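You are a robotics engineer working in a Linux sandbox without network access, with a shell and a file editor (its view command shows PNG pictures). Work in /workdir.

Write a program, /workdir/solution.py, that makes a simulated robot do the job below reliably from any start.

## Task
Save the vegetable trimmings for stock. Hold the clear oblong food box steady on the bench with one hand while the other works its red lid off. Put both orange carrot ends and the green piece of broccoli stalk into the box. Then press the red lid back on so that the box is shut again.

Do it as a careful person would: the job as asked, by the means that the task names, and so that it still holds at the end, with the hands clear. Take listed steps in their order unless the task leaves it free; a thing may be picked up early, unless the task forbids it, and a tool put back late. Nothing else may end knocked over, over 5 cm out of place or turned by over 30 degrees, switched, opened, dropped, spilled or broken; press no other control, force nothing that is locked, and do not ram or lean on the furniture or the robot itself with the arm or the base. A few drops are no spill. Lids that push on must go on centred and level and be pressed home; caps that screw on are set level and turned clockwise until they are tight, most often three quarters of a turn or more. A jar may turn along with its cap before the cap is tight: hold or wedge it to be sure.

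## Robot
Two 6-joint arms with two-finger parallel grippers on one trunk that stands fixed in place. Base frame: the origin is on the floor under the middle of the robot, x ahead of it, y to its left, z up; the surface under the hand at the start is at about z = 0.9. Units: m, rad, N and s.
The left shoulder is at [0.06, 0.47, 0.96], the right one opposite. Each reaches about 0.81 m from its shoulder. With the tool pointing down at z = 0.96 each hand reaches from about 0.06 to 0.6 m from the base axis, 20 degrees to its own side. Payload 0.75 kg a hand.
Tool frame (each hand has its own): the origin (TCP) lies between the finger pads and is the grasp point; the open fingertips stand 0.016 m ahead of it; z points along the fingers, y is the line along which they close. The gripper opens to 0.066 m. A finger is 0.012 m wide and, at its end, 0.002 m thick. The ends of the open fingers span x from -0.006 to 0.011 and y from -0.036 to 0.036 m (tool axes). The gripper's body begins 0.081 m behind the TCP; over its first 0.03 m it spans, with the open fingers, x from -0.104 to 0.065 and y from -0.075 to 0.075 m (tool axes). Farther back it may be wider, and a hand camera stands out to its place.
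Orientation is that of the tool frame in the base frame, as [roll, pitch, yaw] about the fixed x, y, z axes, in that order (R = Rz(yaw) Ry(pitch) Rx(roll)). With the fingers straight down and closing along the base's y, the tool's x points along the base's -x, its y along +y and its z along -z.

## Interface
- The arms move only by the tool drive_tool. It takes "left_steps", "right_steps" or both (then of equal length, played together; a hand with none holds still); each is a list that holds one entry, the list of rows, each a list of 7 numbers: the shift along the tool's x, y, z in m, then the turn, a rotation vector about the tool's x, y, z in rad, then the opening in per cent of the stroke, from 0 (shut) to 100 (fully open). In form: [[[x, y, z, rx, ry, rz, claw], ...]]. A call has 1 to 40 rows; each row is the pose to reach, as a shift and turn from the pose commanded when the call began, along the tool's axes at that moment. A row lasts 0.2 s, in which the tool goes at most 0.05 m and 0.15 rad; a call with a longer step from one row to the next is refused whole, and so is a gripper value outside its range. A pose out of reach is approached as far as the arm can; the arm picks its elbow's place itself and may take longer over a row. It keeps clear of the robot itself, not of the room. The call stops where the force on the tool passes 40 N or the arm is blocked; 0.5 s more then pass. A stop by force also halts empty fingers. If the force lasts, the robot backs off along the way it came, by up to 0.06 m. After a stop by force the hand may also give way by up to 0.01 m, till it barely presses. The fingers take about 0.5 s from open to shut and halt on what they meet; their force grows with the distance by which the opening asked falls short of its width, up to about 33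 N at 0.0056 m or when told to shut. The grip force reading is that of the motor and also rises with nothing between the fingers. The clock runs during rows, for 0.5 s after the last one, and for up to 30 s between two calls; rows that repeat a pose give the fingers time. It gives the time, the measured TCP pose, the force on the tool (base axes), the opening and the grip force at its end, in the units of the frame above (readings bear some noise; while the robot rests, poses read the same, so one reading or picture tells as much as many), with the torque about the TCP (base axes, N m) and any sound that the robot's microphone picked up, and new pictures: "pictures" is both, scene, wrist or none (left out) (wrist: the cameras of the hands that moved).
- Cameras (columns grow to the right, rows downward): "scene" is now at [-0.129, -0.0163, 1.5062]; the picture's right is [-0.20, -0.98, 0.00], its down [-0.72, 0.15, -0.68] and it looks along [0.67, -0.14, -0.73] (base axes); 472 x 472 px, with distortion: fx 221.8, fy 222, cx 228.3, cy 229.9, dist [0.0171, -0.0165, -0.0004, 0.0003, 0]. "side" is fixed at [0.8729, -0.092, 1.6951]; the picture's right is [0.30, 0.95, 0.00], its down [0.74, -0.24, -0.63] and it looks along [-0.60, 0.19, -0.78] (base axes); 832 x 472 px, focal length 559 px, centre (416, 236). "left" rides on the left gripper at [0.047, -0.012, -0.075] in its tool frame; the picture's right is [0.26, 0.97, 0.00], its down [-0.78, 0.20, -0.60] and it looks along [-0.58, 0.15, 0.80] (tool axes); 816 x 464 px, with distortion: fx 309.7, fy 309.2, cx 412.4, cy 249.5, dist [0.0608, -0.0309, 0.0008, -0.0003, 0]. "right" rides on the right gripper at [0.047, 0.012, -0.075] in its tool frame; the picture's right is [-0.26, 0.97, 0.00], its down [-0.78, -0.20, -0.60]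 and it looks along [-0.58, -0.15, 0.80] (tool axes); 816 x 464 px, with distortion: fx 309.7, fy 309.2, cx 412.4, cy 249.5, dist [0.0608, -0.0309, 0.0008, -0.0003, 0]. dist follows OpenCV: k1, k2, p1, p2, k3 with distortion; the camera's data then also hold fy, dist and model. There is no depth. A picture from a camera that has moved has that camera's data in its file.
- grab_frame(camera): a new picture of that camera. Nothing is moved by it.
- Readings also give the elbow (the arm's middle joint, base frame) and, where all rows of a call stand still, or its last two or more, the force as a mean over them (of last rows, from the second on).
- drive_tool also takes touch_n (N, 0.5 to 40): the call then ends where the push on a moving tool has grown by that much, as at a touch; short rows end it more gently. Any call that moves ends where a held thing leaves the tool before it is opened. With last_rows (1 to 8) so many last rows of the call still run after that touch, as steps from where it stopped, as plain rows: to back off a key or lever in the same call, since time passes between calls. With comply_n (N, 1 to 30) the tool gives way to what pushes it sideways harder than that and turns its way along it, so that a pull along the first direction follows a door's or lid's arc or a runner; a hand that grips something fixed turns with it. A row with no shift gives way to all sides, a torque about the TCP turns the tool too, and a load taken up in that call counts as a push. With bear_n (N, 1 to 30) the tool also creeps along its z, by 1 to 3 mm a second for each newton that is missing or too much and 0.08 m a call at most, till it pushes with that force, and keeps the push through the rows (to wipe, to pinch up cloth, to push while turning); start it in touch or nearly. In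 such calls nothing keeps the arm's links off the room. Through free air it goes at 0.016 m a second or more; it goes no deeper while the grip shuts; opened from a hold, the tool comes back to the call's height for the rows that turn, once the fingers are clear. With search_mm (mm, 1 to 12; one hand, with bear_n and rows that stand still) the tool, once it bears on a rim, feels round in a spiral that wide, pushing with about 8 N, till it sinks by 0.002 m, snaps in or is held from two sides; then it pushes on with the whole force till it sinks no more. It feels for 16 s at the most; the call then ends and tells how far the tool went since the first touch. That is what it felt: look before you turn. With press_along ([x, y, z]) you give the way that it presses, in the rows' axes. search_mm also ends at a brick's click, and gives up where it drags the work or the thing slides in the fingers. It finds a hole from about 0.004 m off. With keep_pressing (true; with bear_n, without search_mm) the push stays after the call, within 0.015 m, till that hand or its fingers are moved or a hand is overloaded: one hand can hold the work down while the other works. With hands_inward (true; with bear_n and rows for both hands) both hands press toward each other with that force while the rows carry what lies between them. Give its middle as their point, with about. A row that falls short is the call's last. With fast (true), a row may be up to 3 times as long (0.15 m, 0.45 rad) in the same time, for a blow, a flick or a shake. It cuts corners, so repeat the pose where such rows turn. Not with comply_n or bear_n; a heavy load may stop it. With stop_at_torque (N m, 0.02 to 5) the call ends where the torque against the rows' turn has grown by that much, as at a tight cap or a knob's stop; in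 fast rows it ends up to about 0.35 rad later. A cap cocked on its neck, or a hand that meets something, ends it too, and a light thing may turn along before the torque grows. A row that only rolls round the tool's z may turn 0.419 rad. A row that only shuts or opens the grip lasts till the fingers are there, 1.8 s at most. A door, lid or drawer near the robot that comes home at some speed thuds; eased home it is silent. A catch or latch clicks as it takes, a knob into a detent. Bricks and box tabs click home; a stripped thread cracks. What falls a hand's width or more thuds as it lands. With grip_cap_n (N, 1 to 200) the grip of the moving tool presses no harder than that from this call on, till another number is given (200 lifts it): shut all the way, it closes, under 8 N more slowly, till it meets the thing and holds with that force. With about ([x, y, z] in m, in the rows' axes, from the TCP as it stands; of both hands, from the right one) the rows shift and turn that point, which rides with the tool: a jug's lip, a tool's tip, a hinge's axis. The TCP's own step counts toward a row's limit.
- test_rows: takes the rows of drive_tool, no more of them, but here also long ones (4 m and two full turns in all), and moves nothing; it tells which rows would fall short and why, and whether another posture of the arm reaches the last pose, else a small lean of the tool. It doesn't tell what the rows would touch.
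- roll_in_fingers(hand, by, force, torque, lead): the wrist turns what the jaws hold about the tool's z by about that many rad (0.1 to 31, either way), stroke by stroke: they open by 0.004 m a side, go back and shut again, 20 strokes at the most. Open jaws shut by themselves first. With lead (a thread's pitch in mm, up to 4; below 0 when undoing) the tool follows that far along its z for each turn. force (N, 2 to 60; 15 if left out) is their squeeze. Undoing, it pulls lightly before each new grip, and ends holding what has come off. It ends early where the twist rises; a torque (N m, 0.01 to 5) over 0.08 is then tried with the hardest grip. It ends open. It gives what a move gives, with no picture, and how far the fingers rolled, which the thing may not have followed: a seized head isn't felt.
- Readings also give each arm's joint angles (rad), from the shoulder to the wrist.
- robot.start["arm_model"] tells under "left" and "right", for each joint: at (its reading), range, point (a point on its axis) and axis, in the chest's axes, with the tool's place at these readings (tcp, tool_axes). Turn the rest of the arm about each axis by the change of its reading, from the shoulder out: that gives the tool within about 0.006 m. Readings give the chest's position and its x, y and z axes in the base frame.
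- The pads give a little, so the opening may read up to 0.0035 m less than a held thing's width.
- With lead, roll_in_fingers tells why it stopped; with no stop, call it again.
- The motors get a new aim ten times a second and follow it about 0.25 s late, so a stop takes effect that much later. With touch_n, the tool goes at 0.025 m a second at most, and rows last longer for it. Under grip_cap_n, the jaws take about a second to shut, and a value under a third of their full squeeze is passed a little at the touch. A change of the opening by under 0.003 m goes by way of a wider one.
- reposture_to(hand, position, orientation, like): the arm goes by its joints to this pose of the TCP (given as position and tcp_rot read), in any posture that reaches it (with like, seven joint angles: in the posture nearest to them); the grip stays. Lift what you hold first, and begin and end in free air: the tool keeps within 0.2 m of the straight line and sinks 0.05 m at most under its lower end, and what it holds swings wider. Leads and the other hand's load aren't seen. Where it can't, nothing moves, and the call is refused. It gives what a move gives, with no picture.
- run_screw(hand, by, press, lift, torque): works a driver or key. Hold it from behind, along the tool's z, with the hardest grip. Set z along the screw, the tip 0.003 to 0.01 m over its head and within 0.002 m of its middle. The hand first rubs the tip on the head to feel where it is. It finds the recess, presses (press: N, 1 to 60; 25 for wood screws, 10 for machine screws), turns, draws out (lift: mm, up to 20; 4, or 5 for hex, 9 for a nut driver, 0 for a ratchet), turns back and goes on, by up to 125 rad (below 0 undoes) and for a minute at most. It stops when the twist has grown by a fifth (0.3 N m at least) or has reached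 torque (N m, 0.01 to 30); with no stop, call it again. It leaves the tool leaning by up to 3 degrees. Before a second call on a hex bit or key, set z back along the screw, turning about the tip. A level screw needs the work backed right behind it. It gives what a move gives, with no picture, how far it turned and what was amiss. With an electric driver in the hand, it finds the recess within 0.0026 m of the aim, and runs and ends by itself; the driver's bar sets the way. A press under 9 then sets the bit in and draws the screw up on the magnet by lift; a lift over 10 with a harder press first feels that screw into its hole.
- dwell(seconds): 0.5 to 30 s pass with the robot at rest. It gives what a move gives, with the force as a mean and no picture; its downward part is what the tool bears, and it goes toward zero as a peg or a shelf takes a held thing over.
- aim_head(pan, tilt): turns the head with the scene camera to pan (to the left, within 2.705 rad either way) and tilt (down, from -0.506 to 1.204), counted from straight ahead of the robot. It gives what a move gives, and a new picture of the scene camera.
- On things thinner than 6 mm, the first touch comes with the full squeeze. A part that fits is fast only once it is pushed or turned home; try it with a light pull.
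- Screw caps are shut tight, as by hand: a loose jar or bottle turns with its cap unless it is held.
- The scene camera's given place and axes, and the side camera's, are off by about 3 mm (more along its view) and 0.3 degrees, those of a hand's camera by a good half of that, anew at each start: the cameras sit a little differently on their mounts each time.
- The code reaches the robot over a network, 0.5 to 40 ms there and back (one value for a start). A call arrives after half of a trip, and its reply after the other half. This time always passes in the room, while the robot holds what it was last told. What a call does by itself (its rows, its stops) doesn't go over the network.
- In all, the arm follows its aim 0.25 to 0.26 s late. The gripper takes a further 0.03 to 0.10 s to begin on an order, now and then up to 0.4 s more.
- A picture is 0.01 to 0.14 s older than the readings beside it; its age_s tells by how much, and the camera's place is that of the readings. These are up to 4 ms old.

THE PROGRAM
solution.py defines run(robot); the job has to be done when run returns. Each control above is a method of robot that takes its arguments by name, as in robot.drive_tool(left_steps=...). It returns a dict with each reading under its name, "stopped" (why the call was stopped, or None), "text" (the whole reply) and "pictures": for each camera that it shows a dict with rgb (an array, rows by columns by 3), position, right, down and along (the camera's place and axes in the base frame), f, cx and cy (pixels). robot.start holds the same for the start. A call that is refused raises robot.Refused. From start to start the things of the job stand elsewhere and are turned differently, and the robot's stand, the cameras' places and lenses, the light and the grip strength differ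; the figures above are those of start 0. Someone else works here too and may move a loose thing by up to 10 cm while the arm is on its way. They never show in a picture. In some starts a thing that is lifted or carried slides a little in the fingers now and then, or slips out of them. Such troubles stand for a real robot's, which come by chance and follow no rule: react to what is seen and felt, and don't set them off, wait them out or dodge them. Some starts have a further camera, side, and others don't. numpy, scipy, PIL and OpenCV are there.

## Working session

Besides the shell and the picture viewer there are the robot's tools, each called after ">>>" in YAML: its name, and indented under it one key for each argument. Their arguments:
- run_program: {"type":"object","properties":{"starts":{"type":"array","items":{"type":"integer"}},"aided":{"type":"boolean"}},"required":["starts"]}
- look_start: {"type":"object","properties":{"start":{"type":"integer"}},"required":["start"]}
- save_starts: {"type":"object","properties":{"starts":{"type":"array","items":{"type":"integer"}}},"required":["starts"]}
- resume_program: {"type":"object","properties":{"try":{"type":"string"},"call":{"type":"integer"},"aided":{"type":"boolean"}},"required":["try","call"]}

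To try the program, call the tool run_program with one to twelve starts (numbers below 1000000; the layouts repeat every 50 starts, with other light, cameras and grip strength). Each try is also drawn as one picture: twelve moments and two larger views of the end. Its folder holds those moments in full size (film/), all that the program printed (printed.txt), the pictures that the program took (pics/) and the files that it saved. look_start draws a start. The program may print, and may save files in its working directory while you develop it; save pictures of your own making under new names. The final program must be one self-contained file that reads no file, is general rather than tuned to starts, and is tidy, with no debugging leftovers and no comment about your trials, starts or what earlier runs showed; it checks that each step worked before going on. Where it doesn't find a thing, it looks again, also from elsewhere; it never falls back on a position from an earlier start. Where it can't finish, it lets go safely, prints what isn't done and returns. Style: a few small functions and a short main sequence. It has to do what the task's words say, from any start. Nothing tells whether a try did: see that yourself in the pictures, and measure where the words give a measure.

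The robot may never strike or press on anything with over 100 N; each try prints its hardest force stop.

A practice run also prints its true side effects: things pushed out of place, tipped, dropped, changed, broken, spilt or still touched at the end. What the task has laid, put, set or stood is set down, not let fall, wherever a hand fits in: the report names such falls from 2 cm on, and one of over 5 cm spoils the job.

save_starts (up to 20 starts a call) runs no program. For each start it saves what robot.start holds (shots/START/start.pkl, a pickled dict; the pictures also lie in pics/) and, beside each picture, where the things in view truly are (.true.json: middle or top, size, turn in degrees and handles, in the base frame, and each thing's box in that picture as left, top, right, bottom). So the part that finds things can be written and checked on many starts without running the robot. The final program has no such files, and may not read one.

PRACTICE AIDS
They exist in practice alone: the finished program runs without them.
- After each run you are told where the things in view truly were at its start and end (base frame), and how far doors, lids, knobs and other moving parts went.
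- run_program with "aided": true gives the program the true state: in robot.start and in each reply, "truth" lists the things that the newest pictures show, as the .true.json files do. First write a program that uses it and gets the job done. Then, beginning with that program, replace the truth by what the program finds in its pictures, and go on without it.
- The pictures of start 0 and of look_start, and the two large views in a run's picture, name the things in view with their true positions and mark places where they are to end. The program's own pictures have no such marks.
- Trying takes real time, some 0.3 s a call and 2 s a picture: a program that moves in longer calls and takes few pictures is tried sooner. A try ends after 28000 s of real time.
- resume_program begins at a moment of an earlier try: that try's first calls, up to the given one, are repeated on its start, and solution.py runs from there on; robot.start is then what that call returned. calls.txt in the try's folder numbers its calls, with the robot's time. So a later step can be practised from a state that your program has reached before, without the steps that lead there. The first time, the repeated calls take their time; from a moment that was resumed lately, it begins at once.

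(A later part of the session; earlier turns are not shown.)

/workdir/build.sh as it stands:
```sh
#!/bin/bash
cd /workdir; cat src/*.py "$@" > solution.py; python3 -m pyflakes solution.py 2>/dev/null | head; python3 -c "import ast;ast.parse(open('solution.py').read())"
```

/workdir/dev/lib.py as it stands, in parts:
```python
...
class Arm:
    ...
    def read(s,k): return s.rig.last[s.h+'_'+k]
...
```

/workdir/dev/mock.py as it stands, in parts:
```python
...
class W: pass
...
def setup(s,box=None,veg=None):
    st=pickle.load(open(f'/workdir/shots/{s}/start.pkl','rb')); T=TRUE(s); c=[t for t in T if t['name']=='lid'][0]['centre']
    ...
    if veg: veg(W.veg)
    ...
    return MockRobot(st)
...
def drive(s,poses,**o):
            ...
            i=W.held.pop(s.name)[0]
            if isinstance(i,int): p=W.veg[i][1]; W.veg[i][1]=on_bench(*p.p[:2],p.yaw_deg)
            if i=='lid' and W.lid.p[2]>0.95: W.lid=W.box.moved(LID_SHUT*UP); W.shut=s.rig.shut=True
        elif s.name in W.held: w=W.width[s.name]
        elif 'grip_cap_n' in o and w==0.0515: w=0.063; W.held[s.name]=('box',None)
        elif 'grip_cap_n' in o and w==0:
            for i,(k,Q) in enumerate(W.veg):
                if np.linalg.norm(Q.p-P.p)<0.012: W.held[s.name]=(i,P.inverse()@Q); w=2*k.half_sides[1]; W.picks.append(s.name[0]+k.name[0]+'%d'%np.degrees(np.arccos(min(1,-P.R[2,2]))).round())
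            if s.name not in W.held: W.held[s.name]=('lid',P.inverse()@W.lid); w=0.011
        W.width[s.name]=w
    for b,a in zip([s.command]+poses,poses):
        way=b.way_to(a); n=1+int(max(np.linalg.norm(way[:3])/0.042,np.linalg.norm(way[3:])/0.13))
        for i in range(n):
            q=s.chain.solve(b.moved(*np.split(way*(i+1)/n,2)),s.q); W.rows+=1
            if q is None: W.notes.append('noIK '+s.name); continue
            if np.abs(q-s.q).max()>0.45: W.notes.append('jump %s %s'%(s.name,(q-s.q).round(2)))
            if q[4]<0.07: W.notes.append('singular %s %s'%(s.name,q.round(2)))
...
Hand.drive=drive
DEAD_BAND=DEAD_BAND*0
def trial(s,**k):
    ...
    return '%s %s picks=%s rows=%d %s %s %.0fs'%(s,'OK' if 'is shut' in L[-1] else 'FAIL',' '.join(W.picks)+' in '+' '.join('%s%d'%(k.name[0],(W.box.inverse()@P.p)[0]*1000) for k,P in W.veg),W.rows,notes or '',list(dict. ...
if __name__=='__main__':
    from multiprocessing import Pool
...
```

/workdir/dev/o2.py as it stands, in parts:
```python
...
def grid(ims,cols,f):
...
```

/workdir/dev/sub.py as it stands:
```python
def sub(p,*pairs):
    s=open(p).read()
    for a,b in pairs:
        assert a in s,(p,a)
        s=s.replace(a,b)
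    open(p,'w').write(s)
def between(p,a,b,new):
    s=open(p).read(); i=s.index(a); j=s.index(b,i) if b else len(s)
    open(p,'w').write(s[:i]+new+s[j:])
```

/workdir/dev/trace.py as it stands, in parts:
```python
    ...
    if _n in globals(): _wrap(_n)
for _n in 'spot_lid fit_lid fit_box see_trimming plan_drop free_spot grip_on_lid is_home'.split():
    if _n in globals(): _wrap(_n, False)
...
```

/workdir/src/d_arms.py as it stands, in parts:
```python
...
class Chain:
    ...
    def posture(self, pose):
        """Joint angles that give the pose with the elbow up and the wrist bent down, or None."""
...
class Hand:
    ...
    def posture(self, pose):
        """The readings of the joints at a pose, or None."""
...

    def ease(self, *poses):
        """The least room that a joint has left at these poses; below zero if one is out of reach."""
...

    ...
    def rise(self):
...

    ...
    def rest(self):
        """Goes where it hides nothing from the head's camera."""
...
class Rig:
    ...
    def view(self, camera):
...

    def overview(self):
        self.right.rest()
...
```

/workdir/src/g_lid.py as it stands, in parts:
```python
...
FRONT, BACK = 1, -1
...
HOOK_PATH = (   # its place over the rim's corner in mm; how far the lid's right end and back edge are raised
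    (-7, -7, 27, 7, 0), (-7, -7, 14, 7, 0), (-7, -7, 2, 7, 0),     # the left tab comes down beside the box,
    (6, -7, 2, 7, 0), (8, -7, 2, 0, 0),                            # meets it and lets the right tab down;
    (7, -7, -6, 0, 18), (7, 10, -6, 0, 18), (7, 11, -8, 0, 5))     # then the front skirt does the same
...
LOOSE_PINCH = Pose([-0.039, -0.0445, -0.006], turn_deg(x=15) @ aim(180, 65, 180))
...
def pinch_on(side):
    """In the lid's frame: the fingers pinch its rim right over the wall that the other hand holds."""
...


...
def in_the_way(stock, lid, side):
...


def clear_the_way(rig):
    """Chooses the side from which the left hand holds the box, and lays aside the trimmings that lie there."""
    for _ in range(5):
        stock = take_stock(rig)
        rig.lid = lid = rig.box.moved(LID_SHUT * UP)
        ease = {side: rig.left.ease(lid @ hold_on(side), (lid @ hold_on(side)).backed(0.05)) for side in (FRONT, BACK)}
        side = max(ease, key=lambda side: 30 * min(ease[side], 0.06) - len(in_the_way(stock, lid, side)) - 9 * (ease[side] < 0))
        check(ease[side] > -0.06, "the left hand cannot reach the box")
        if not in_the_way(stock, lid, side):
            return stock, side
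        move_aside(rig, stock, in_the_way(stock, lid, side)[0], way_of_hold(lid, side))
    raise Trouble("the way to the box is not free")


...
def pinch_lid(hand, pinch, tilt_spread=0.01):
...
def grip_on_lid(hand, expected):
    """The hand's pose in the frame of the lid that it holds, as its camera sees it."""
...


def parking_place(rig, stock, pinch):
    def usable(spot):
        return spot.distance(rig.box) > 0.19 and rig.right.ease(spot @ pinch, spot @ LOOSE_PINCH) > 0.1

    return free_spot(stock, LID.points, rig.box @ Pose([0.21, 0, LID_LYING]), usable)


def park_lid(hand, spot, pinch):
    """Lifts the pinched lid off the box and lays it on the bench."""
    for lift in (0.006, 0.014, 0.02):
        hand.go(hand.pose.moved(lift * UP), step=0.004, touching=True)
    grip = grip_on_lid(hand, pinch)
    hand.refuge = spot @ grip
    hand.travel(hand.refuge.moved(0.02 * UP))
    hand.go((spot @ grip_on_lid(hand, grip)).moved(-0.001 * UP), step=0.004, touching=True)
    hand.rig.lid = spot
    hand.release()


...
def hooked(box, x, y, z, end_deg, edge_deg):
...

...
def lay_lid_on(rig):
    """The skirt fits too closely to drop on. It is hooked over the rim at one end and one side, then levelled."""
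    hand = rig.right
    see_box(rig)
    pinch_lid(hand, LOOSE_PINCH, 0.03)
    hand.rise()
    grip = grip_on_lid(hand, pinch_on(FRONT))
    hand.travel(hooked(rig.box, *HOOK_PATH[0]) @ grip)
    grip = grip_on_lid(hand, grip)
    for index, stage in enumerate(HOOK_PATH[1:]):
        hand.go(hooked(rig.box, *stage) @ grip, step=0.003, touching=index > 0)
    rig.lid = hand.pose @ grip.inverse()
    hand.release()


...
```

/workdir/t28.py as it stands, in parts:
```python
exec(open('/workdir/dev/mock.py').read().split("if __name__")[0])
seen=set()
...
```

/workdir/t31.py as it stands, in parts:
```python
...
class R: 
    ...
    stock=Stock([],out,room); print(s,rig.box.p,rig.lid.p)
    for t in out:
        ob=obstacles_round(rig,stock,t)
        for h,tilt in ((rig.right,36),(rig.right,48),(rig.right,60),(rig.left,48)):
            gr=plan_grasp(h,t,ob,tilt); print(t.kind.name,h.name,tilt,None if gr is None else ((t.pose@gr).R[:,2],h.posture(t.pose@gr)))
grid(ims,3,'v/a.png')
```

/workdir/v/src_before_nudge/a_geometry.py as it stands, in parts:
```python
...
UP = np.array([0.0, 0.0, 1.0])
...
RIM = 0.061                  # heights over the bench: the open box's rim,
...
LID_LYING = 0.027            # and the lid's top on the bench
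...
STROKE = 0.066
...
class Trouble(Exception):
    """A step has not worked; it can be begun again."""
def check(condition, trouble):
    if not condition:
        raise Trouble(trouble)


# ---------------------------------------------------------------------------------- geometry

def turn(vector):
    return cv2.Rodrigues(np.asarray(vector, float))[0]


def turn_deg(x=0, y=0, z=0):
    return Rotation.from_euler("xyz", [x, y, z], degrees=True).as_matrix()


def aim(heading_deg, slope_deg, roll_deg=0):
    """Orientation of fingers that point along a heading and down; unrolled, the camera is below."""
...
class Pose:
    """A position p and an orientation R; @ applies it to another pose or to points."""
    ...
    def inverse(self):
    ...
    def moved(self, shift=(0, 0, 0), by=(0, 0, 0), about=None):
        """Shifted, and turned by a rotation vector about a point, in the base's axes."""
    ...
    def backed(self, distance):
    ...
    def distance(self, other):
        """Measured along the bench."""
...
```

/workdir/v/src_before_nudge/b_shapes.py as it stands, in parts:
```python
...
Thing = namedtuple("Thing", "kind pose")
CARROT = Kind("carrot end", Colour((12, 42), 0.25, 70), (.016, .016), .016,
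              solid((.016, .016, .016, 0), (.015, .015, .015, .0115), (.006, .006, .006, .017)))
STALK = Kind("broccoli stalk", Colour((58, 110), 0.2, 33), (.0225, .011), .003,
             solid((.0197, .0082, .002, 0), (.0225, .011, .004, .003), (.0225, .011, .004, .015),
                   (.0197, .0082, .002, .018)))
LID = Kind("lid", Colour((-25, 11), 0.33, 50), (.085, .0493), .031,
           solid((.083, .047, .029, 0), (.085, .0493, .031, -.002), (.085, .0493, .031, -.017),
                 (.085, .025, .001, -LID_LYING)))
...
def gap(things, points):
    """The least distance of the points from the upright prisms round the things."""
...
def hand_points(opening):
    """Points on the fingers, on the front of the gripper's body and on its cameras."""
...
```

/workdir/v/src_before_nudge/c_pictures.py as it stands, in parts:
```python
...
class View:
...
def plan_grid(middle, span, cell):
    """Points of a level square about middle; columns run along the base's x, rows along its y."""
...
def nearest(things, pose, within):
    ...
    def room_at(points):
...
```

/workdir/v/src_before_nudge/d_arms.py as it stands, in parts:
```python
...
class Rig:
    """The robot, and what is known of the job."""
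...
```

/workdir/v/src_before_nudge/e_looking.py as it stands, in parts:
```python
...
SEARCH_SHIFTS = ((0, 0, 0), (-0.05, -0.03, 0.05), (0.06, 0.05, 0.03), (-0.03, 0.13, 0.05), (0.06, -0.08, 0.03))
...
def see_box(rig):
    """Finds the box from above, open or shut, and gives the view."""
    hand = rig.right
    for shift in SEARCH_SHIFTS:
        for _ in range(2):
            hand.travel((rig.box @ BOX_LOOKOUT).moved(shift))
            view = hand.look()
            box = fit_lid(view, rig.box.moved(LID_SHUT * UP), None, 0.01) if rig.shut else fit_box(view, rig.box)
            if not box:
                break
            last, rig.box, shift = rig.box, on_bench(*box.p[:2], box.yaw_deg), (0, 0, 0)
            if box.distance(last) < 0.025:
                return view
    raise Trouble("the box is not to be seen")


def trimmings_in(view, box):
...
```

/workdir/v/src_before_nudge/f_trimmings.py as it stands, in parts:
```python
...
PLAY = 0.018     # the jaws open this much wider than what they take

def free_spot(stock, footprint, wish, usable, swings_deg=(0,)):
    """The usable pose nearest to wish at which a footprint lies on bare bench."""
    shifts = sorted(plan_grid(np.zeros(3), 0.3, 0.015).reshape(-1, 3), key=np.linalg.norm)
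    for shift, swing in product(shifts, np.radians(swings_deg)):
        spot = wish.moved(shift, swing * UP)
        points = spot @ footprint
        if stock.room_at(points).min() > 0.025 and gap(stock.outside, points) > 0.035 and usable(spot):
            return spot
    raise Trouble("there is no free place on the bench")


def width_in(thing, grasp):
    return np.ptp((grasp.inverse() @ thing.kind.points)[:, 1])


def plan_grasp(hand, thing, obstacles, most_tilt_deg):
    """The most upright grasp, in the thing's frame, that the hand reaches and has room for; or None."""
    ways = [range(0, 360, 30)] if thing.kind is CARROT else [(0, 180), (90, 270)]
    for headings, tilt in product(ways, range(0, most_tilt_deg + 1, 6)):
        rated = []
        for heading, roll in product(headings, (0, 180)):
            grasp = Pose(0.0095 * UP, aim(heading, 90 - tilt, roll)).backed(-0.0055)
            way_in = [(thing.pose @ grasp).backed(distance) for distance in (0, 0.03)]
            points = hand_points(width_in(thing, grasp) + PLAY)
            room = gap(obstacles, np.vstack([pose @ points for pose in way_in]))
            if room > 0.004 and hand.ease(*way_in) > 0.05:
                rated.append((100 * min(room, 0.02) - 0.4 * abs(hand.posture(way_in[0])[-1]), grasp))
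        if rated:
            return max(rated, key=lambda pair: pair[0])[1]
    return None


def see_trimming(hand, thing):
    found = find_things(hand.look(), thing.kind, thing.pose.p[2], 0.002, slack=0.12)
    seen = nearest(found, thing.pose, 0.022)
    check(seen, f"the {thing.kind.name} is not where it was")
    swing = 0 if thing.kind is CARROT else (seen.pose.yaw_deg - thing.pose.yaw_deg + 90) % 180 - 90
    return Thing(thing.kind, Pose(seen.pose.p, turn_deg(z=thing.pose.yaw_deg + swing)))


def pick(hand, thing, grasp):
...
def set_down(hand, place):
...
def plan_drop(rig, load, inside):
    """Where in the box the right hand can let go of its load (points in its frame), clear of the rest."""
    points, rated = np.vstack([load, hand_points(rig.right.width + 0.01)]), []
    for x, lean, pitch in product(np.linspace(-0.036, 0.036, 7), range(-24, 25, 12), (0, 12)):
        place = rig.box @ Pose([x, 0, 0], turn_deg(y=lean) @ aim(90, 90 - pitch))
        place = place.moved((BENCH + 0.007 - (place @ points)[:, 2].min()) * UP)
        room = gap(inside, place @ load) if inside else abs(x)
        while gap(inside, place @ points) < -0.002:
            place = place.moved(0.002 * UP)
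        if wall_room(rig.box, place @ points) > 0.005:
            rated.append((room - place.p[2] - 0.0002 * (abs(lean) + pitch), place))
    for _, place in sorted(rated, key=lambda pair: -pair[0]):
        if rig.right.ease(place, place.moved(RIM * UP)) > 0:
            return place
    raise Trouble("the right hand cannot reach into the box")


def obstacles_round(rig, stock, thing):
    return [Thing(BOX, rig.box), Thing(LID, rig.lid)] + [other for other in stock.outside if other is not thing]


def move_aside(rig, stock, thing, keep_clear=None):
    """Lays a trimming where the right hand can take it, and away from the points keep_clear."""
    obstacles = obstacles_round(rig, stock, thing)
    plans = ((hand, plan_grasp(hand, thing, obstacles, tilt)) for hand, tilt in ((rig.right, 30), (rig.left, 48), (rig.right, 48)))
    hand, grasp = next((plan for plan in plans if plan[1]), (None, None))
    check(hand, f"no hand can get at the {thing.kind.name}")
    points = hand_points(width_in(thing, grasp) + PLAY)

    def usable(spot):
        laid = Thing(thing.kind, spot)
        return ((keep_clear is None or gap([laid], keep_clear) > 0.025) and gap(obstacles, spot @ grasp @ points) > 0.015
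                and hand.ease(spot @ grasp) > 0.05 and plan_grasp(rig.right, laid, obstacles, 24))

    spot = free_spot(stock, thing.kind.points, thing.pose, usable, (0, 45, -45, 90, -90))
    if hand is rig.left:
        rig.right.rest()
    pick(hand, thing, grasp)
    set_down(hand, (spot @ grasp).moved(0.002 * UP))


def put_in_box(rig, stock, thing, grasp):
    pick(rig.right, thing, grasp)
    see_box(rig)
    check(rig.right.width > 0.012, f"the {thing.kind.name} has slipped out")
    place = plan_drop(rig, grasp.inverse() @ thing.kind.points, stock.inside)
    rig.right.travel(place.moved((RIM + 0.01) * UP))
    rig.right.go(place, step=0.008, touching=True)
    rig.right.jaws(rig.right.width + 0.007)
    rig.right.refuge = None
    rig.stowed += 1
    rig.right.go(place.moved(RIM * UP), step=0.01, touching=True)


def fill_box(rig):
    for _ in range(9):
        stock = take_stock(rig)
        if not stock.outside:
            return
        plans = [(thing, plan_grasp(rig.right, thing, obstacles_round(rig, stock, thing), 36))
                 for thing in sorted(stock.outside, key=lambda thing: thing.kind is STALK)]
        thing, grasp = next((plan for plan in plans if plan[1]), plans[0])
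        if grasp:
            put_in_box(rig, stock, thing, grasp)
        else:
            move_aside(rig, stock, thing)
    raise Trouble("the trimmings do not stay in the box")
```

View /workdir/v/a.png

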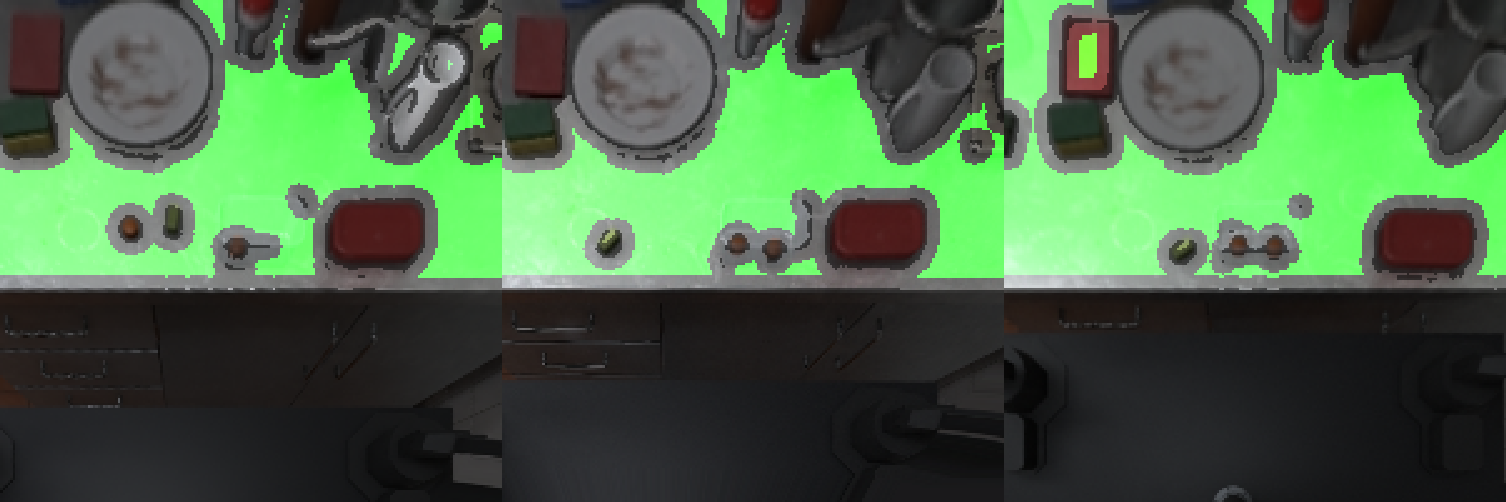

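```bash
cd /workdir && cat > /tmp/ed.py <<'EOF'
exec(open('/workdir/dev/sub.py').read())
f='src/f_trimmings.py'
between(f,'def free_spot(','def width_in(','''def free_spots(stock, footprint, wish, swings_deg=(0,)):
    """The poses at which a footprint lies on bare bench, the nearest to wish first."""
    shifts = sorted(plan_grid(np.zeros(3), 0.3, 0.015).reshape(-1, 3), key=np.linalg.norm)
    for shift, swing in product(shifts, np.radians(swings_deg)):
        spot = wish.moved(shift, swing * UP)
        points = spot @ footprint
        if stock.room_at(points).min() > 0.025 and gap(stock.outside, points) > 0.035:
            yield spot


''')
between(f,'def plan_grasp(','def see_trimming(','''def room_for(grasp, thing, obstacles):
    points = hand_points(width_in(thing, grasp) + PLAY)
    return gap(obstacles, np.vstack([(thing.pose @ grasp).backed(distance) @ points for distance in (0, 0.03)]))


def grasps_of(hand, thing, obstacles, most_tilt_deg):
    """The grasps, in the thing's frame, that the hand reaches and has room for; the most upright first."""
    ways = [range(0, 360, 30)] if thing.kind is CARROT else [(0, 180), (90, 270)]
    for headings, tilt in product(ways, range(0, most_tilt_deg + 1, 6)):
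        rated = []
        for heading, roll in product(headings, (0, 180)):
            grasp = Pose(0.0095 * UP, aim(heading, 90 - tilt, roll)).backed(-0.0055)
            place = thing.pose @ grasp
            room = hand.ease(place, place.backed(0.03)) > 0.05 and room_for(grasp, thing, obstacles)
            if room > 0.004:
                rated.append((100 * min(room, 0.02) - 0.4 * abs(hand.posture(place)[-1]), grasp))
        yield from (grasp for _, grasp in sorted(rated, key=lambda pair: -pair[0]))


''')
between(f,'def move_aside(','def put_in_box(','''def plan_moves(rig, stock, things, keep_clear):
    """Ways to lay one of the things where the right hand can take it, and away from the points keep_clear."""
    for (hand, tilt), thing in product(((rig.right, 30), (rig.left, 48), (rig.right, 48)), things):
        obstacles = obstacles_round(rig, stock, thing)
        grasps = list(grasps_of(hand, thing, obstacles, tilt))
        for spot in free_spots(stock, thing.kind.points, thing.pose, (0, 30, -30, 60, -60, 90, -90)) if grasps else ():
            laid = Thing(thing.kind, spot)
            if gap([laid], keep_clear) > 0.025 and any(grasps_of(rig.right, laid, obstacles, 30)):
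                for grasp in grasps:
                    if hand.ease(spot @ grasp) > 0.05 and room_for(grasp, laid, obstacles) > 0.012:
                        yield hand, thing, grasp, spot


def move_aside(rig, stock, things, keep_clear=np.zeros((1, 3))):
    hand, thing, grasp, spot = first(plan_moves(rig, stock, things, keep_clear), "no trimming can be laid aside")
    if hand is rig.left:
        rig.right.rest()
    pick(hand, thing, grasp)
    set_down(hand, (spot @ grasp).moved(0.002 * UP))


''')
between(f,'        plans = [(thing, plan_grasp(','    raise Trouble("the trimmings do not stay','''        things = sorted(stock.outside, key=lambda thing: thing.kind is STALK)
        plan = next(((thing, grasp) for thing in things
                     for grasp in grasps_of(rig.right, thing, obstacles_round(rig, stock, thing), 36)), None)
        if plan:
            put_in_box(rig, stock, *plan)
        else:
            move_aside(rig, stock, things)
''')
between(f,'    for _, place in sorted(rated, key=lambda pair: -pair[0]):\n        if rig.right.ease','def obstacles_round','''    return first((place for place in best_first(rated) if rig.right.ease(place, place.moved(RIM * UP)) > 0),
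                 "the right hand cannot reach into the box")


''')
sub(f,("yield from (grasp for _, grasp in sorted(rated, key=lambda pair: -pair[0]))","yield from best_first(rated)"))
sub('src/a_geometry.py',('''        raise Trouble(trouble)

''','''        raise Trouble(trouble)


def first(choices, trouble):
    for choice in choices:
        return choice
    raise Trouble(trouble)


def best_first(rated):
    return [choice for _, choice in sorted(rated, key=lambda pair: -pair[0])]

'''))
g='src/g_lid.py'
sub(g,("in_the_way(stock, lid, side)[0], way_of_hold","in_the_way(stock, lid, side), way_of_hold"))
between(g,'def parking_place(','def park_lid(','''def parking_place(rig, stock, pinch):
    return first((spot for spot in free_spots(stock, LID.points, rig.box @ Pose([0.21, 0, LID_LYING]))
                  if spot.distance(rig.box) > 0.19 and rig.right.ease(spot @ pinch, spot @ LOOSE_PINCH) > 0.1),
                 "there is no free place for the lid")


''')
sub('src/e_looking.py',('''    hand = rig.right
    for shift in SEARCH_SHIFTS:
        for _ in range(2):''','''    hand = rig.right
    hand.rise()
    if not hand.refuge:
        hand.opening = STROKE
    for shift in SEARCH_SHIFTS:
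        for _ in range(3):'''),("if box.distance(last) < 0.025:","if box.distance(last) < 0.012:"))
sub('dev/trace.py',("plan_drop free_spot","plan_drop parking_place"))
sub('dev/mock.py',("DEAD_BAND=DEAD_BAND*0","dead_band=lambda r: np.zeros(6)"))
EOF
python3 /tmp/ed.py && ./build.sh && python3 - <<'EOF'
s=open('/workdir/t31.py').read()
i=s.index("    for t in out:\n"); j=s.index("grid(ims")
s=s[:i]+'''    t0=time.time(); h,t,gr,spot=first(plan_moves(rig,stock,out,np.zeros((1,3))),'x'); print(h.name,t.kind.name,spot.p,spot.yaw_deg,(spot@gr).R[:,2],time.time()-t0)
'''+s[j:]
open('/workdir/t31.py','w').write(s)
EOF
python3 t31.py; grep -n "TRUE" runs/035_start25/log.txt | head -20 | cut -c1-220; sed -n 75,110p runs/035_start25/log.txt | cut -c1-200
```

```text
12 [ 0.4617 -0.1388  0.9   ] [ 0.4776 -0.3788  0.927 ]
left broccoli stalk [0.4379 0.0309 0.9   ] 55.599999999999994 [ 0.6132 -0.4199 -0.6691] 1.3329226970672607
15 [ 0.4078 -0.1795  0.9   ] [ 0.4219 -0.4195  0.927 ]
left broccoli stalk [0.3882 0.0455 0.9   ] -38.699999999999996 [ 0.0816 -0.0654 -0.9945] 0.3904573917388916
25 [ 0.306 -0.043  0.9  ] [ 0.3206 -0.3752  0.927 ]
left broccoli stalk [0.4359 0.0391 0.9   ] -113.8 [-0.2018 -0.4575 -0.866 ] 7.401995420455933
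2:     [2] TRUE foo [ 310 -138  930] y-90 t0 | car [ 446 -196  908] y-52 t0 | bro [305  99 909] y-56 t0 | car [397   3 908] y-139 t0 | lid [ 310 -138  959] y-90 t0
53:         [41] TRUE foo [ 310 -138  930] y-90 t0 | car [ 446 -196  908] y-52 t0 | bro [305  99 909] y-56 t0 | car [458 -48 908] y-139 t0 | lid [ 310 -138  959] y-90 t0
75:       [58] TRUE foo [ 308 -141  930] y-89 t0 | car [ 446 -196  908] y-52 t0 | bro [305  99 909] y-56 t0 | car [458 -48 908] y-139 t0 | lid [ 308 -141  959] y-89 t0
97:       [74] TRUE foo [ 306 -144  931] y-89 t0 | car [ 446 -196  908] y-52 t0 | bro [305  99 909] y-56 t0 | car [458 -48 908] y-139 t0 | lid [ 305 -144  989] y-88 t1
101:       [78] TRUE foo [ 306 -144  930] y-89 t0 | car [ 446 -196  908] y-52 t0 | bro [305  99 909] y-56 t0 | car [458 -48 908] y-139 t0 | lid [ 325 -376  939] y-90 t0
112:       [88] TRUE foo [ 307 -144  930] y-89 t0 | car [ 446 -196  908] y-52 t0 | bro [305  99 909] y-56 t0 | car [458 -48 908] y-139 t0 | lid [ 318 -375  918] y-92 t0
118:         [93] TRUE foo [313 -44 930] y-89 t0 | car [ 446 -196  908] y-52 t0 | bro [305  99 909] y-56 t0 | car [458 -48 908] y-139 t0 | lid [ 318 -375  918] y-92 t0
127:       [101] TRUE foo [313 -44 930] y-89 t0 | car [ 287 -141 1027] y-86 t2 | bro [305  99 909] y-56 t0 | car [458 -48 908] y-139 t0 | lid [ 318 -375  918] y-92 t0
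130:       [103] TRUE foo [313 -44 930] y-89 t0 | car [ 233 -170 1072] y-86 t2 | bro [305  99 909] y-56 t0 | car [458 -48 908] y-139 t0 | lid [ 318 -375  918] y-92 t0
133:       [105] TRUE foo [313 -44 930] y-89 t0 | car [ 345  -91 1052] y-86 t2 | bro [305  99 909] y-56 t0 | car [458 -48 908] y-139 t0 | lid [ 318 -375  918] y-92 t0
136:       [107] TRUE foo [313 -44 930] y-89 t0 | car [ 294  -43 1021] y-86 t2 | bro [305  99 909] y-56 t0 | car [458 -48 908] y-139 t0 | lid [ 318 -375  918] y-92 t0
144:       [115] TRUE foo [313 -44 930] y-89 t0 | car [310 -11 912] y-85 t0 | bro [305  99 909] y-56 t0 | car [458 -48 908] y-139 t0 | lid [ 318 -375  918] y-92 t0
158:       [128] TRUE foo [313 -44 930] y-89 t0 | car [310 -11 912] y-85 t0 | bro [305  99 909] y-56 t0 | car [ 291  -43 1023] y152 t16 | lid [ 318 -375  918] y-92 t0
166:       [136] TRUE foo [313 -44 930] y-89 t0 | car [310 -11 912] y-85 t0 | bro [305  99 909] y-56 t0 | car [307 -82 912] y150 t0 | lid [ 318 -375  918] y-92 t0
       [58] TRUE foo [ 308 -141  930] y-89 t0 | car [ 446 -196  908] y-52 t0 | bro [305  99 909] y-56 t0 | car [458 -48 908] y-139 t0 | lid [ 308 -141  959] y-89 t0
    [58] look right
    = fit_lid [ 301.8 -139.4  969.6] y-88.8 t0.0 
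    [59] go right [ 345. -116. 1001.] off [1.1 1.4 1.6] [ 0.2 -0.2 -0.3] q [1.62 0.28 1.11 2.24] w 0.03
    [60] look right
    = fit_lid [ 302.1 -139.6  969.1] y-88.8 t0.1 
    [61] go right [ 345. -107.  981.] off [-0.2  0.1 -0.3] [-0.2  0.1 -0.2] q [1.64 0.28 1.06 2.24] w 0.03
    [62] look right
    = fit_lid [ 302.1 -139.8  969.6] y-88.7 t0.2 
    [63] go right [ 345. -100.  965.] off [ 0.4 -0.6  4. ] [ 0.4 -0.4  0. ] q [1.66 0.29 1.01 2.22] w 0.0303
    [64] jaws right 0 {'force': 5, 'rows': 8} -> 0.0118 4.1
    [65] jaws right 0 {} -> 0.0107 23.3
  [66] shove [345.5 -98.5 968.3] y91.6 t25.3 [0.7, -2.5, 6.6] 0.0625
  [67] shove [345.3 -98.7 968.4] y91.6 t25.4 [-2.7, -5.3, 0.2] 0.0625
  [68] shove [343.3 -99.9 968.7] y91.7 t25.0 [-8.2, -9.0, -3.2] 0.0625
  [69] shove [ 342.5 -100.6  968.8] y91.6 t24.6 [-8.6, -10.3, -5.0] 0.0625
     [70] **  ['heard: pop']
  [70] shove [ 342.5 -101.2  971. ] y91.7 t24.2 [-7.2, -7.8, -4.7] 0.0622
  > park_lid right, [ 320.6 -375.2  927. ] y-89.8 t0.0, [-39.3  43.5  -4.7] y-180.0 t25.0
    [71] go right [ 343. -101.  977.] off [-0.3 -0.  -3.5] [-0.3  0.1  0.2] q [1.63 0.27 1.07 2.24] w 0.0107
    [72] go right [ 342. -101.  988.] off [-0.1 -0.1 -4.7] [-0.1  0.   0.3] q [1.6  0.27 1.1  2.24] w 0.0107
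    [73] go right [ 342. -101. 1003.] off [-0.4 -0.4 -5.1] [-0.4  0.1  0.3] q [1.56 0.26 1.15 2.26] w 0.0107
       [74] TRUE foo [ 306 -144  931] y-89 t0 | car [ 446 -196  908] y-52 t0 | bro [305  99 909] y-56 t0 | car [458 -48 908] y-139 t0 | lid [ 305 -144  989] y-88 t1
    [74] look right
    = fit_lid [ 299.5 -143.4  998.7] y-88.1 t1.2 
    = grip_on_lid [-40.3  43.5   0.1] y-179.5 t24.6 
       [78] TRUE foo [ 306 -144  930] y-89 t0 | car [ 446 -196  908] y-52 t0 | bro [305  99 909] y-56 t0 | car [458 -48 908] y-139 t0 | lid [ 325 -376  939] y-90 t0
    [78] look right
    = fit_lid [ 320.4 -374.9  947.3] y-89.6 t1.2 
    = grip_on_lid [-40.1  43.4   1.7] y-179.1 t24.8 
    [79] go right [ 364. -335.  928.] off [-0.1  0.6 -0.7] [ 0.2  0.2 -0.1] q [2.11 0.41 1.07 1.53] w 0.0107
    [80] jaws right 0.0197 {} -> 0.0196 0.0
    [81] go right [ 363. -356.  971.] off [-1.9 -0.9 -2.3] [-0.1 -0.   0.2] q [2.04 0.38 1.22 1.54] w 0.02
  [82] jaws left 0.0708 {} -> 0.0659 0.1
  [83] go left [326. -45. 936.] off [ 1.3 -0.7 -6. ] [0.1 0.1 0.2] q [ 1.38  1.05  1.02 -1.7 ] w 0.0659
> fill_box 
```

```bash
cd /workdir && cat > /tmp/ed.py <<'EOF'
exec(open('/workdir/dev/sub.py').read())
g='src/g_lid.py'
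sub(g,('''    see_box(rig)
    pinch_lid(hand, LOOSE_PINCH, 0.03)
''','''    contents = trimmings_in(rig.overview(), rig.box)
    see_box(rig)
    pinch_lid(hand, LOOSE_PINCH, 0.03)
'''),('''    grip = grip_on_lid(hand, grip)
    for index''','''    seen = trimmings_in(rig.view("scene"), rig.box)      # the lid hides the box from the hand's camera
    check(not (contents and seen) or any(nearest(contents, thing.pose, 0.012) for thing in seen), "the box has been moved")
    grip = grip_on_lid(hand, grip)
    for index'''))
sub('dev/trace.py',("'spot_lid fit_lid","'trimmings_in spot_lid fit_lid"))
EOF
python3 /tmp/ed.py && ./build.sh && time OMP_NUM_THREADS=1 timeout 560 python3 dev/mock.py
```

```text
0 OK picks=rc0 rc24 rb24 in c-36 c36 b0 rows=879   2s
1 OK picks=rc0 rc30 rb0 in c-36 c36 b0 rows=856   2s
2 OK picks=rb0 rc0 rc0 rb0 in c-36 c36 b0 rows=973   3s
3 FAIL picks=rc24 rc24 lc6 rc30 lb0 rb24 in c-36 c36 b0 rows=1897  ['shut_box: the right hand cannot reach its place'] 8s
4 OK picks=rc24 rc36 lb12 rb30 in c-36 c36 b0 rows=1022   5s
5 FAIL picks=rc12 rc0 rc12 rb36 in c-36 c36 b0 rows=1681  ['shut_box: the right hand cannot reach its place'] 5s
6 OK picks=rb0 rc0 rc36 rb6 in c-36 c36 b0 rows=926   17s
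7 OK picks=rc30 rc24 rc36 lb12 rb30 in c-36 c36 b0 rows=1147   4s
8 OK picks=rc6 rc36 rb24 in c-36 c36 b0 rows=902   2s
9 FAIL picks=rc18 rc6 rc6 rc18 rb30 in c36 c-36 b0 rows=1737  ['shut_box: the right hand cannot reach its place'] 6s
10 FAIL picks=rc18 rc24 rb6 in c-36 c36 b0 rows=1611  ['shut_box: the right hand cannot reach its place'] 4s
11 OK picks=rc0 rc30 rb12 in c-36 c36 b0 rows=827   2s
12 OK picks=rb18 rc18 rb18 lc12 rc30 in c-36 c0 b36 rows=1136   12s
13 OK picks=rb0 rc0 rc12 rb0 in c-36 c36 b0 rows=933   3s
14 FAIL picks=rc18 lc0 rc18 lb0 rb30 in c-36 c36 b0 rows=1920  ['shut_box: the right hand cannot reach its place'] 19s
15 OK picks=rc12 lc24 rc24 lb0 rb24 in c-36 c36 b0 rows=1049   4s
16 FAIL picks=rc36 rc30 rb36 in c36 c-36 b0 rows=1729  ['shut_box: the right hand cannot reach its place'] 5s
17 FAIL picks=rb6 rc0 rc30 rb6 in c-36 c36 b0 rows=1630  ['shut_box: the right hand cannot reach its place'] 4s
18 FAIL picks=rb18 rc0 rc0 rb18 in c-36 c36 b0 rows=1681  ['shut_box: the right hand cannot reach its place'] 6s
19 FAIL picks=rc0 rc24 rb18 in c-36 c36 b0 rows=1552  ['shut_box: the right hand cannot reach its place'] 4s
20 FAIL picks=rc18 rc0 rc18 lb0 rb30 in c-36 c36 b0 rows=1812  ['shut_box: the right hand cannot reach its place'] 9s
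21 FAIL picks=rc0 rc36 lb0 rb30 in c-36 c36 b0 rows=1724  ['shut_box: the right hand cannot reach its place'] 5s
22 FAIL picks=rc30 rc6 rc30 rb12 in c-36 c36 b0 rows=1628  ['shut_box: the right hand cannot reach its place'] 5s
23 OK picks=rc0 rc0 rc0 rb0 in c36 c-36 b0 rows=937   3s
24 FAIL picks=rc0 rc24 rb0 in c-36 c36 b0 rows=1570  ['shut_box: the right hand cannot reach its place'] 4s
25 FAIL picks=rc18 rc0 rc18 rb30 in c-36 c36 b0 rows=1664  ['shut_box: the right hand cannot reach its place'] 7s
26 FAIL picks=rc12 rc24 rb6 in c-36 c36 b0 rows=1530  ['shut_box: the right hand cannot reach its place'] 4s
27 FAIL picks=rc0 rc0 rb0 in c-36 c36 b0 rows=1582  ['shut_box: the right hand cannot reach its place'] 4s
28 FAIL picks=rc12 rc18 rc12 rb0 in c-36 c36 b0 rows=1627  ['shut_box: the right hand cannot reach its place'] 6s
29 OK picks=rc0 lc12 rc24 lb0 rb30 in c-36 c36 b0 rows=1087   5s
30 FAIL picks=rc6 rc24 rb18 in c-36 c36 b0 rows=1572  ['shut_box: the right hand cannot reach its place'] 4s
31 OK picks=rc24 lc24 rc30 lb0 rb30 in c-36 c36 b0 rows=1095   5s
32 FAIL picks=rc0 rc12 rb12 in c36 c-36 b0 rows=1519  ['shut_box: the right hand cannot reach its place'] 4s
33 OK picks=rc18 rc12 rc12 lb12 rb30 in c36 c-36 b0 rows=1151   8s
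34 OK picks=rc0 rc18 rb30 in c-36 c36 b0 rows=829   3s
real	1m41.504s
user	3m3.080s
sys	0m0.305s
```

```bash
cd /workdir && cat > t32.py <<'EOF'
exec(open('/workdir/dev/mock.py').read())
for s in range(35):
    rig=Rig(setup(s)); h=rig.right
    out=[]
    for name,grip in (('std',pinch_on(FRONT)),('loose',LOOSE_PINCH)):
        out.append(' '.join('%5.2f'%h.ease(hooked(W.box,*st)@grip) for st in HOOK_PATH[2::2]+HOOK_PATH[-1:]))
    q=h.posture(hooked(W.box,*HOOK_PATH[6])@pinch_on(FRONT))
    print(s,W.box.p[:2],out,None if q is None else q.round(2))
EOF
python3 t32.py
```

```text
0 OK picks=rc0 rc24 rb24 in c-36 c36 b0 rows=879   3s
1 OK picks=rc0 rc30 rb0 in c-36 c36 b0 rows=856   3s
2 OK picks=rb0 rc0 rc0 rb0 in c-36 c36 b0 rows=973   4s
3 FAIL picks=rc24 rc24 lc6 rc30 lb0 rb24 in c-36 c36 b0 rows=1897  ['shut_box: the right hand cannot reach its place'] 9s
4 OK picks=rc24 rc36 lb12 rb30 in c-36 c36 b0 rows=1022   6s
5 FAIL picks=rc12 rc0 rc12 rb36 in c-36 c36 b0 rows=1681  ['shut_box: the right hand cannot reach its place'] 6s
6 OK picks=rb0 rc0 rc36 rb6 in c-36 c36 b0 rows=926   19s
7 OK picks=rc30 rc24 rc36 lb12 rb30 in c-36 c36 b0 rows=1147   5s
8 OK picks=rc6 rc36 rb24 in c-36 c36 b0 rows=902   2s
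9 FAIL picks=rc18 rc6 rc6 rc18 rb30 in c36 c-36 b0 rows=1737  ['shut_box: the right hand cannot reach its place'] 6s
10 FAIL picks=rc18 rc24 rb6 in c-36 c36 b0 rows=1611  ['shut_box: the right hand cannot reach its place'] 4s
11 OK picks=rc0 rc30 rb12 in c-36 c36 b0 rows=827   2s
12 OK picks=rb18 rc18 rb18 lc12 rc30 in c-36 c0 b36 rows=1136   12s
13 OK picks=rb0 rc0 rc12 rb0 in c-36 c36 b0 rows=933   3s
14 FAIL picks=rc18 lc0 rc18 lb0 rb30 in c-36 c36 b0 rows=1920  ['shut_box: the right hand cannot reach its place'] 19s
15 OK picks=rc12 lc24 rc24 lb0 rb24 in c-36 c36 b0 rows=1049   4s
16 FAIL picks=rc36 rc30 rb36 in c36 c-36 b0 rows=1729  ['shut_box: the right hand cannot reach its place'] 7s
17 FAIL picks=rb6 rc0 rc30 rb6 in c-36 c36 b0 rows=1630  ['shut_box: the right hand cannot reach its place'] 5s
18 FAIL picks=rb18 rc0 rc0 rb18 in c-36 c36 b0 rows=1681  ['shut_box: the right hand cannot reach its place'] 5s
19 FAIL picks=rc0 rc24 rb18 in c-36 c36 b0 rows=1552  ['shut_box: the right hand cannot reach its place'] 4s
20 FAIL picks=rc18 rc0 rc18 lb0 rb30 in c-36 c36 b0 rows=1812  ['shut_box: the right hand cannot reach its place'] 8s
21 FAIL picks=rc0 rc36 lb0 rb30 in c-36 c36 b0 rows=1724  ['shut_box: the right hand cannot reach its place'] 5s
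22 FAIL picks=rc30 rc6 rc30 rb12 in c-36 c36 b0 rows=1628  ['shut_box: the right hand cannot reach its place'] 5s
23 OK picks=rc0 rc0 rc0 rb0 in c36 c-36 b0 rows=937   3s
24 FAIL picks=rc0 rc24 rb0 in c-36 c36 b0 rows=1570  ['shut_box: the right hand cannot reach its place'] 4s
25 FAIL picks=rc18 rc0 rc18 rb30 in c-36 c36 b0 rows=1664  ['shut_box: the right hand cannot reach its place'] 7s
26 FAIL picks=rc12 rc24 rb6 in c-36 c36 b0 rows=1530  ['shut_box: the right hand cannot reach its place'] 4s
27 FAIL picks=rc0 rc0 rb0 in c-36 c36 b0 rows=1582  ['shut_box: the right hand cannot reach its place'] 4s
28 FAIL picks=rc12 rc18 rc12 rb0 in c-36 c36 b0 rows=1627  ['shut_box: the right hand cannot reach its place'] 6s
29 OK picks=rc0 lc12 rc24 lb0 rb30 in c-36 c36 b0 rows=1087   6s
30 FAIL picks=rc6 rc24 rb18 in c-36 c36 b0 rows=1572  ['shut_box: the right hand cannot reach its place'] 4s
31 OK picks=rc24 lc24 rc30 lb0 rb30 in c-36 c36 b0 rows=1095   8s
32 FAIL picks=rc0 rc12 rb12 in c36 c-36 b0 rows=1519  ['shut_box: the right hand cannot reach its place'] 4s
33 OK picks=rc18 rc12 rc12 lb12 rb30 in c36 c-36 b0 rows=1151   8s
34 OK picks=rc0 rc18 rb30 in c-36 c36 b0 rows=829   2s
0 [ 0.36  -0.142] [' 0.59  0.74  0.54  0.76', ' 0.47  0.59  0.14  0.50'] [ 0.92 -0.02  1.96  0.05  0.67  2.39]
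1 [ 0.31 -0.2 ] [' 0.60  0.77  0.53  0.72', ' 0.42  0.56  0.04  0.48'] [ 0.94 -0.26  2.22  0.04  0.66  2.41]
2 [ 0.31  -0.251] [' 0.72  0.84  0.56  0.77', ' 0.56  0.63  0.28  0.51'] [ 0.8  -0.4   2.33  0.15  0.69  2.21]
3 [ 0.31  -0.129] [' 0.46  0.60  0.36  0.60', ' 0.30  0.38 -0.12  0.32'] [ 1.07 -0.07  2.02 -0.07  0.66  2.61]
4 [ 0.36  -0.124] [' 0.56  0.70  0.54  0.71', ' 0.44  0.55  0.10  0.51'] [0.95 0.03 1.9  0.03 0.68 2.44]
5 [ 0.31  -0.183] [' 0.56  0.73  0.50  0.72', ' 0.39  0.51 -0.02  0.47'] [ 0.98 -0.22  2.17  0.01  0.65  2.47]
6 [ 0.36  -0.187] [' 0.68  0.85  0.53  0.76', ' 0.56  0.60  0.29  0.49'] [ 0.83 -0.13  2.08  0.13  0.66  2.25]
7 [ 0.36  -0.174] [' 0.65  0.82  0.53  0.76', ' 0.53  0.60  0.23  0.49'] [ 0.86 -0.09  2.05  0.11  0.66  2.29]
8 [ 0.36 -0.15] [' 0.60  0.76  0.54  0.76', ' 0.48  0.60  0.16  0.50'] [ 0.91 -0.04  1.98  0.07  0.67  2.36]
9 [ 0.31  -0.191] [' 0.58  0.75  0.52  0.72', ' 0.40  0.53  0.01  0.48'] [ 0.96 -0.24  2.19  0.02  0.65  2.44]
10 [ 0.324 -0.15 ] [' 0.53  0.68  0.47  0.69', ' 0.37  0.48 -0.03  0.44'] [ 1.   -0.1   2.06 -0.01  0.66  2.5 ]
11 [ 0.36  -0.215] [' 0.74  0.88  0.54  0.78', ' 0.63  0.61  0.29  0.49'] [ 0.76 -0.19  2.15  0.18  0.67  2.15]
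12 [ 0.46  -0.143] [' 0.40  0.58  0.63  0.60', ' 0.62  0.69  0.32  0.58'] [0.72 0.19 1.68 0.2  0.76 2.11]
13 [ 0.31  -0.256] [' 0.73  0.83  0.56  0.78', ' 0.57  0.64  0.31  0.52'] [ 0.78 -0.41  2.34  0.16  0.69  2.19]
14 [ 0.31  -0.084] [' 0.39  0.51  0.27  0.51', ' 0.24  0.29 -0.16  0.24'] [ 1.13  0.06  1.87 -0.11  0.7   2.7 ]
15 [ 0.41  -0.176] [' 0.70  0.85  0.57  0.82', ' 0.67  0.63  0.29  0.52'] [0.74 0.01 1.93 0.19 0.7  2.13]
16 [ 0.31 -0.09] [' 0.40  0.53  0.29  0.52', ' 0.25  0.30 -0.16  0.25'] [ 1.12  0.04  1.89 -0.11  0.69  2.69]
17 [ 0.31  -0.195] [' 0.58  0.76  0.52  0.72', ' 0.41  0.55  0.02  0.48'] [ 0.95 -0.25  2.2   0.03  0.65  2.43]
18 [ 0.31  -0.182] [' 0.56  0.72  0.50  0.72', ' 0.38  0.51 -0.02  0.47'] [ 0.98 -0.21  2.17  0.01  0.65  2.47]
19 [ 0.31  -0.196] [' 0.59  0.76  0.53  0.72', ' 0.41  0.55  0.03  0.48'] [ 0.95 -0.25  2.21  0.03  0.66  2.43]
20 [ 0.31  -0.117] [' 0.44  0.58  0.34  0.58', ' 0.28  0.35 -0.14  0.30'] [ 1.09 -0.03  1.98 -0.08  0.67  2.64]
21 [ 0.31  -0.129] [' 0.46  0.60  0.36  0.60', ' 0.30  0.37 -0.13  0.32'] [ 1.07 -0.07  2.02 -0.07  0.66  2.61]
22 [ 0.31  -0.181] [' 0.56  0.72  0.50  0.71', ' 0.38  0.51 -0.02  0.46'] [ 0.98 -0.21  2.17  0.01  0.65  2.48]
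23 [ 0.31  -0.257] [' 0.74  0.83  0.56  0.78', ' 0.58  0.64  0.32  0.52'] [ 0.78 -0.41  2.35  0.16  0.69  2.18]
24 [ 0.31  -0.198] [' 0.59  0.77  0.53  0.72', ' 0.42  0.56  0.03  0.48'] [ 0.94 -0.26  2.21  0.04  0.66  2.42]
25 [ 0.31  -0.138] [' 0.47  0.62  0.38  0.62', ' 0.31  0.40 -0.11  0.34'] [ 1.06 -0.09  2.04 -0.06  0.66  2.59]
26 [ 0.31  -0.169] [' 0.53  0.69  0.46  0.70', ' 0.36  0.47 -0.05  0.43'] [ 1.   -0.18  2.13 -0.01  0.65  2.51]
27 [ 0.31 -0.2 ] [' 0.60  0.77  0.53  0.72', ' 0.42  0.56  0.04  0.48'] [ 0.94 -0.26  2.22  0.04  0.66  2.41]
28 [ 0.31  -0.197] [' 0.59  0.76  0.53  0.72', ' 0.42  0.55  0.03  0.48'] [ 0.95 -0.25  2.21  0.03  0.66  2.42]
29 [ 0.36  -0.139] [' 0.58  0.74  0.54  0.75', ' 0.46  0.58  0.13  0.50'] [ 0.93 -0.01  1.95  0.05  0.67  2.39]
30 [ 0.31  -0.186] [' 0.57  0.74  0.52  0.72', ' 0.39  0.52 -0.01  0.48'] [ 0.97 -0.22  2.18  0.02  0.65  2.46]
31 [ 0.36  -0.154] [' 0.61  0.77  0.54  0.76', ' 0.49  0.60  0.17  0.49'] [ 0.9  -0.05  1.99  0.07  0.67  2.35]
32 [ 0.31  -0.175] [' 0.54  0.71  0.48  0.71', ' 0.37  0.49 -0.04  0.44'] [ 0.99 -0.19  2.15 -0.    0.65  2.49]
33 [ 0.36  -0.137] [' 0.58  0.73  0.54  0.74', ' 0.46  0.58  0.13  0.50'] [ 0.93 -0.01  1.94  0.05  0.67  2.4 ]
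34 [ 0.36  -0.195] [' 0.70  0.87  0.54  0.77', ' 0.58  0.60  0.30  0.49'] [ 0.81 -0.14  2.1   0.14  0.67  2.22]
```

```bash
cd /workdir && python3 - <<'EOF'
exec(open('/workdir/dev/sub.py').read())
sub('dev/mock.py',("W.held[s.name]=('lid',P.inverse()@W.lid); w=0.011","W.held[s.name]=('lid',P.inverse()@W.lid if W.lid.p[2]>0.95 else pinch_on(FRONT).inverse()); w=0.011"),
("if __name__=='__main__':","if sys.argv[0].endswith('mock.py'):"))
EOF
OMP_NUM_THREADS=1 timeout 560 python3 dev/mock.py | grep -vE "OK .*rows=[0-9]+ +[0-9]+s$"; ./build.sh dev/trace.py
```

```text
(no output)
```

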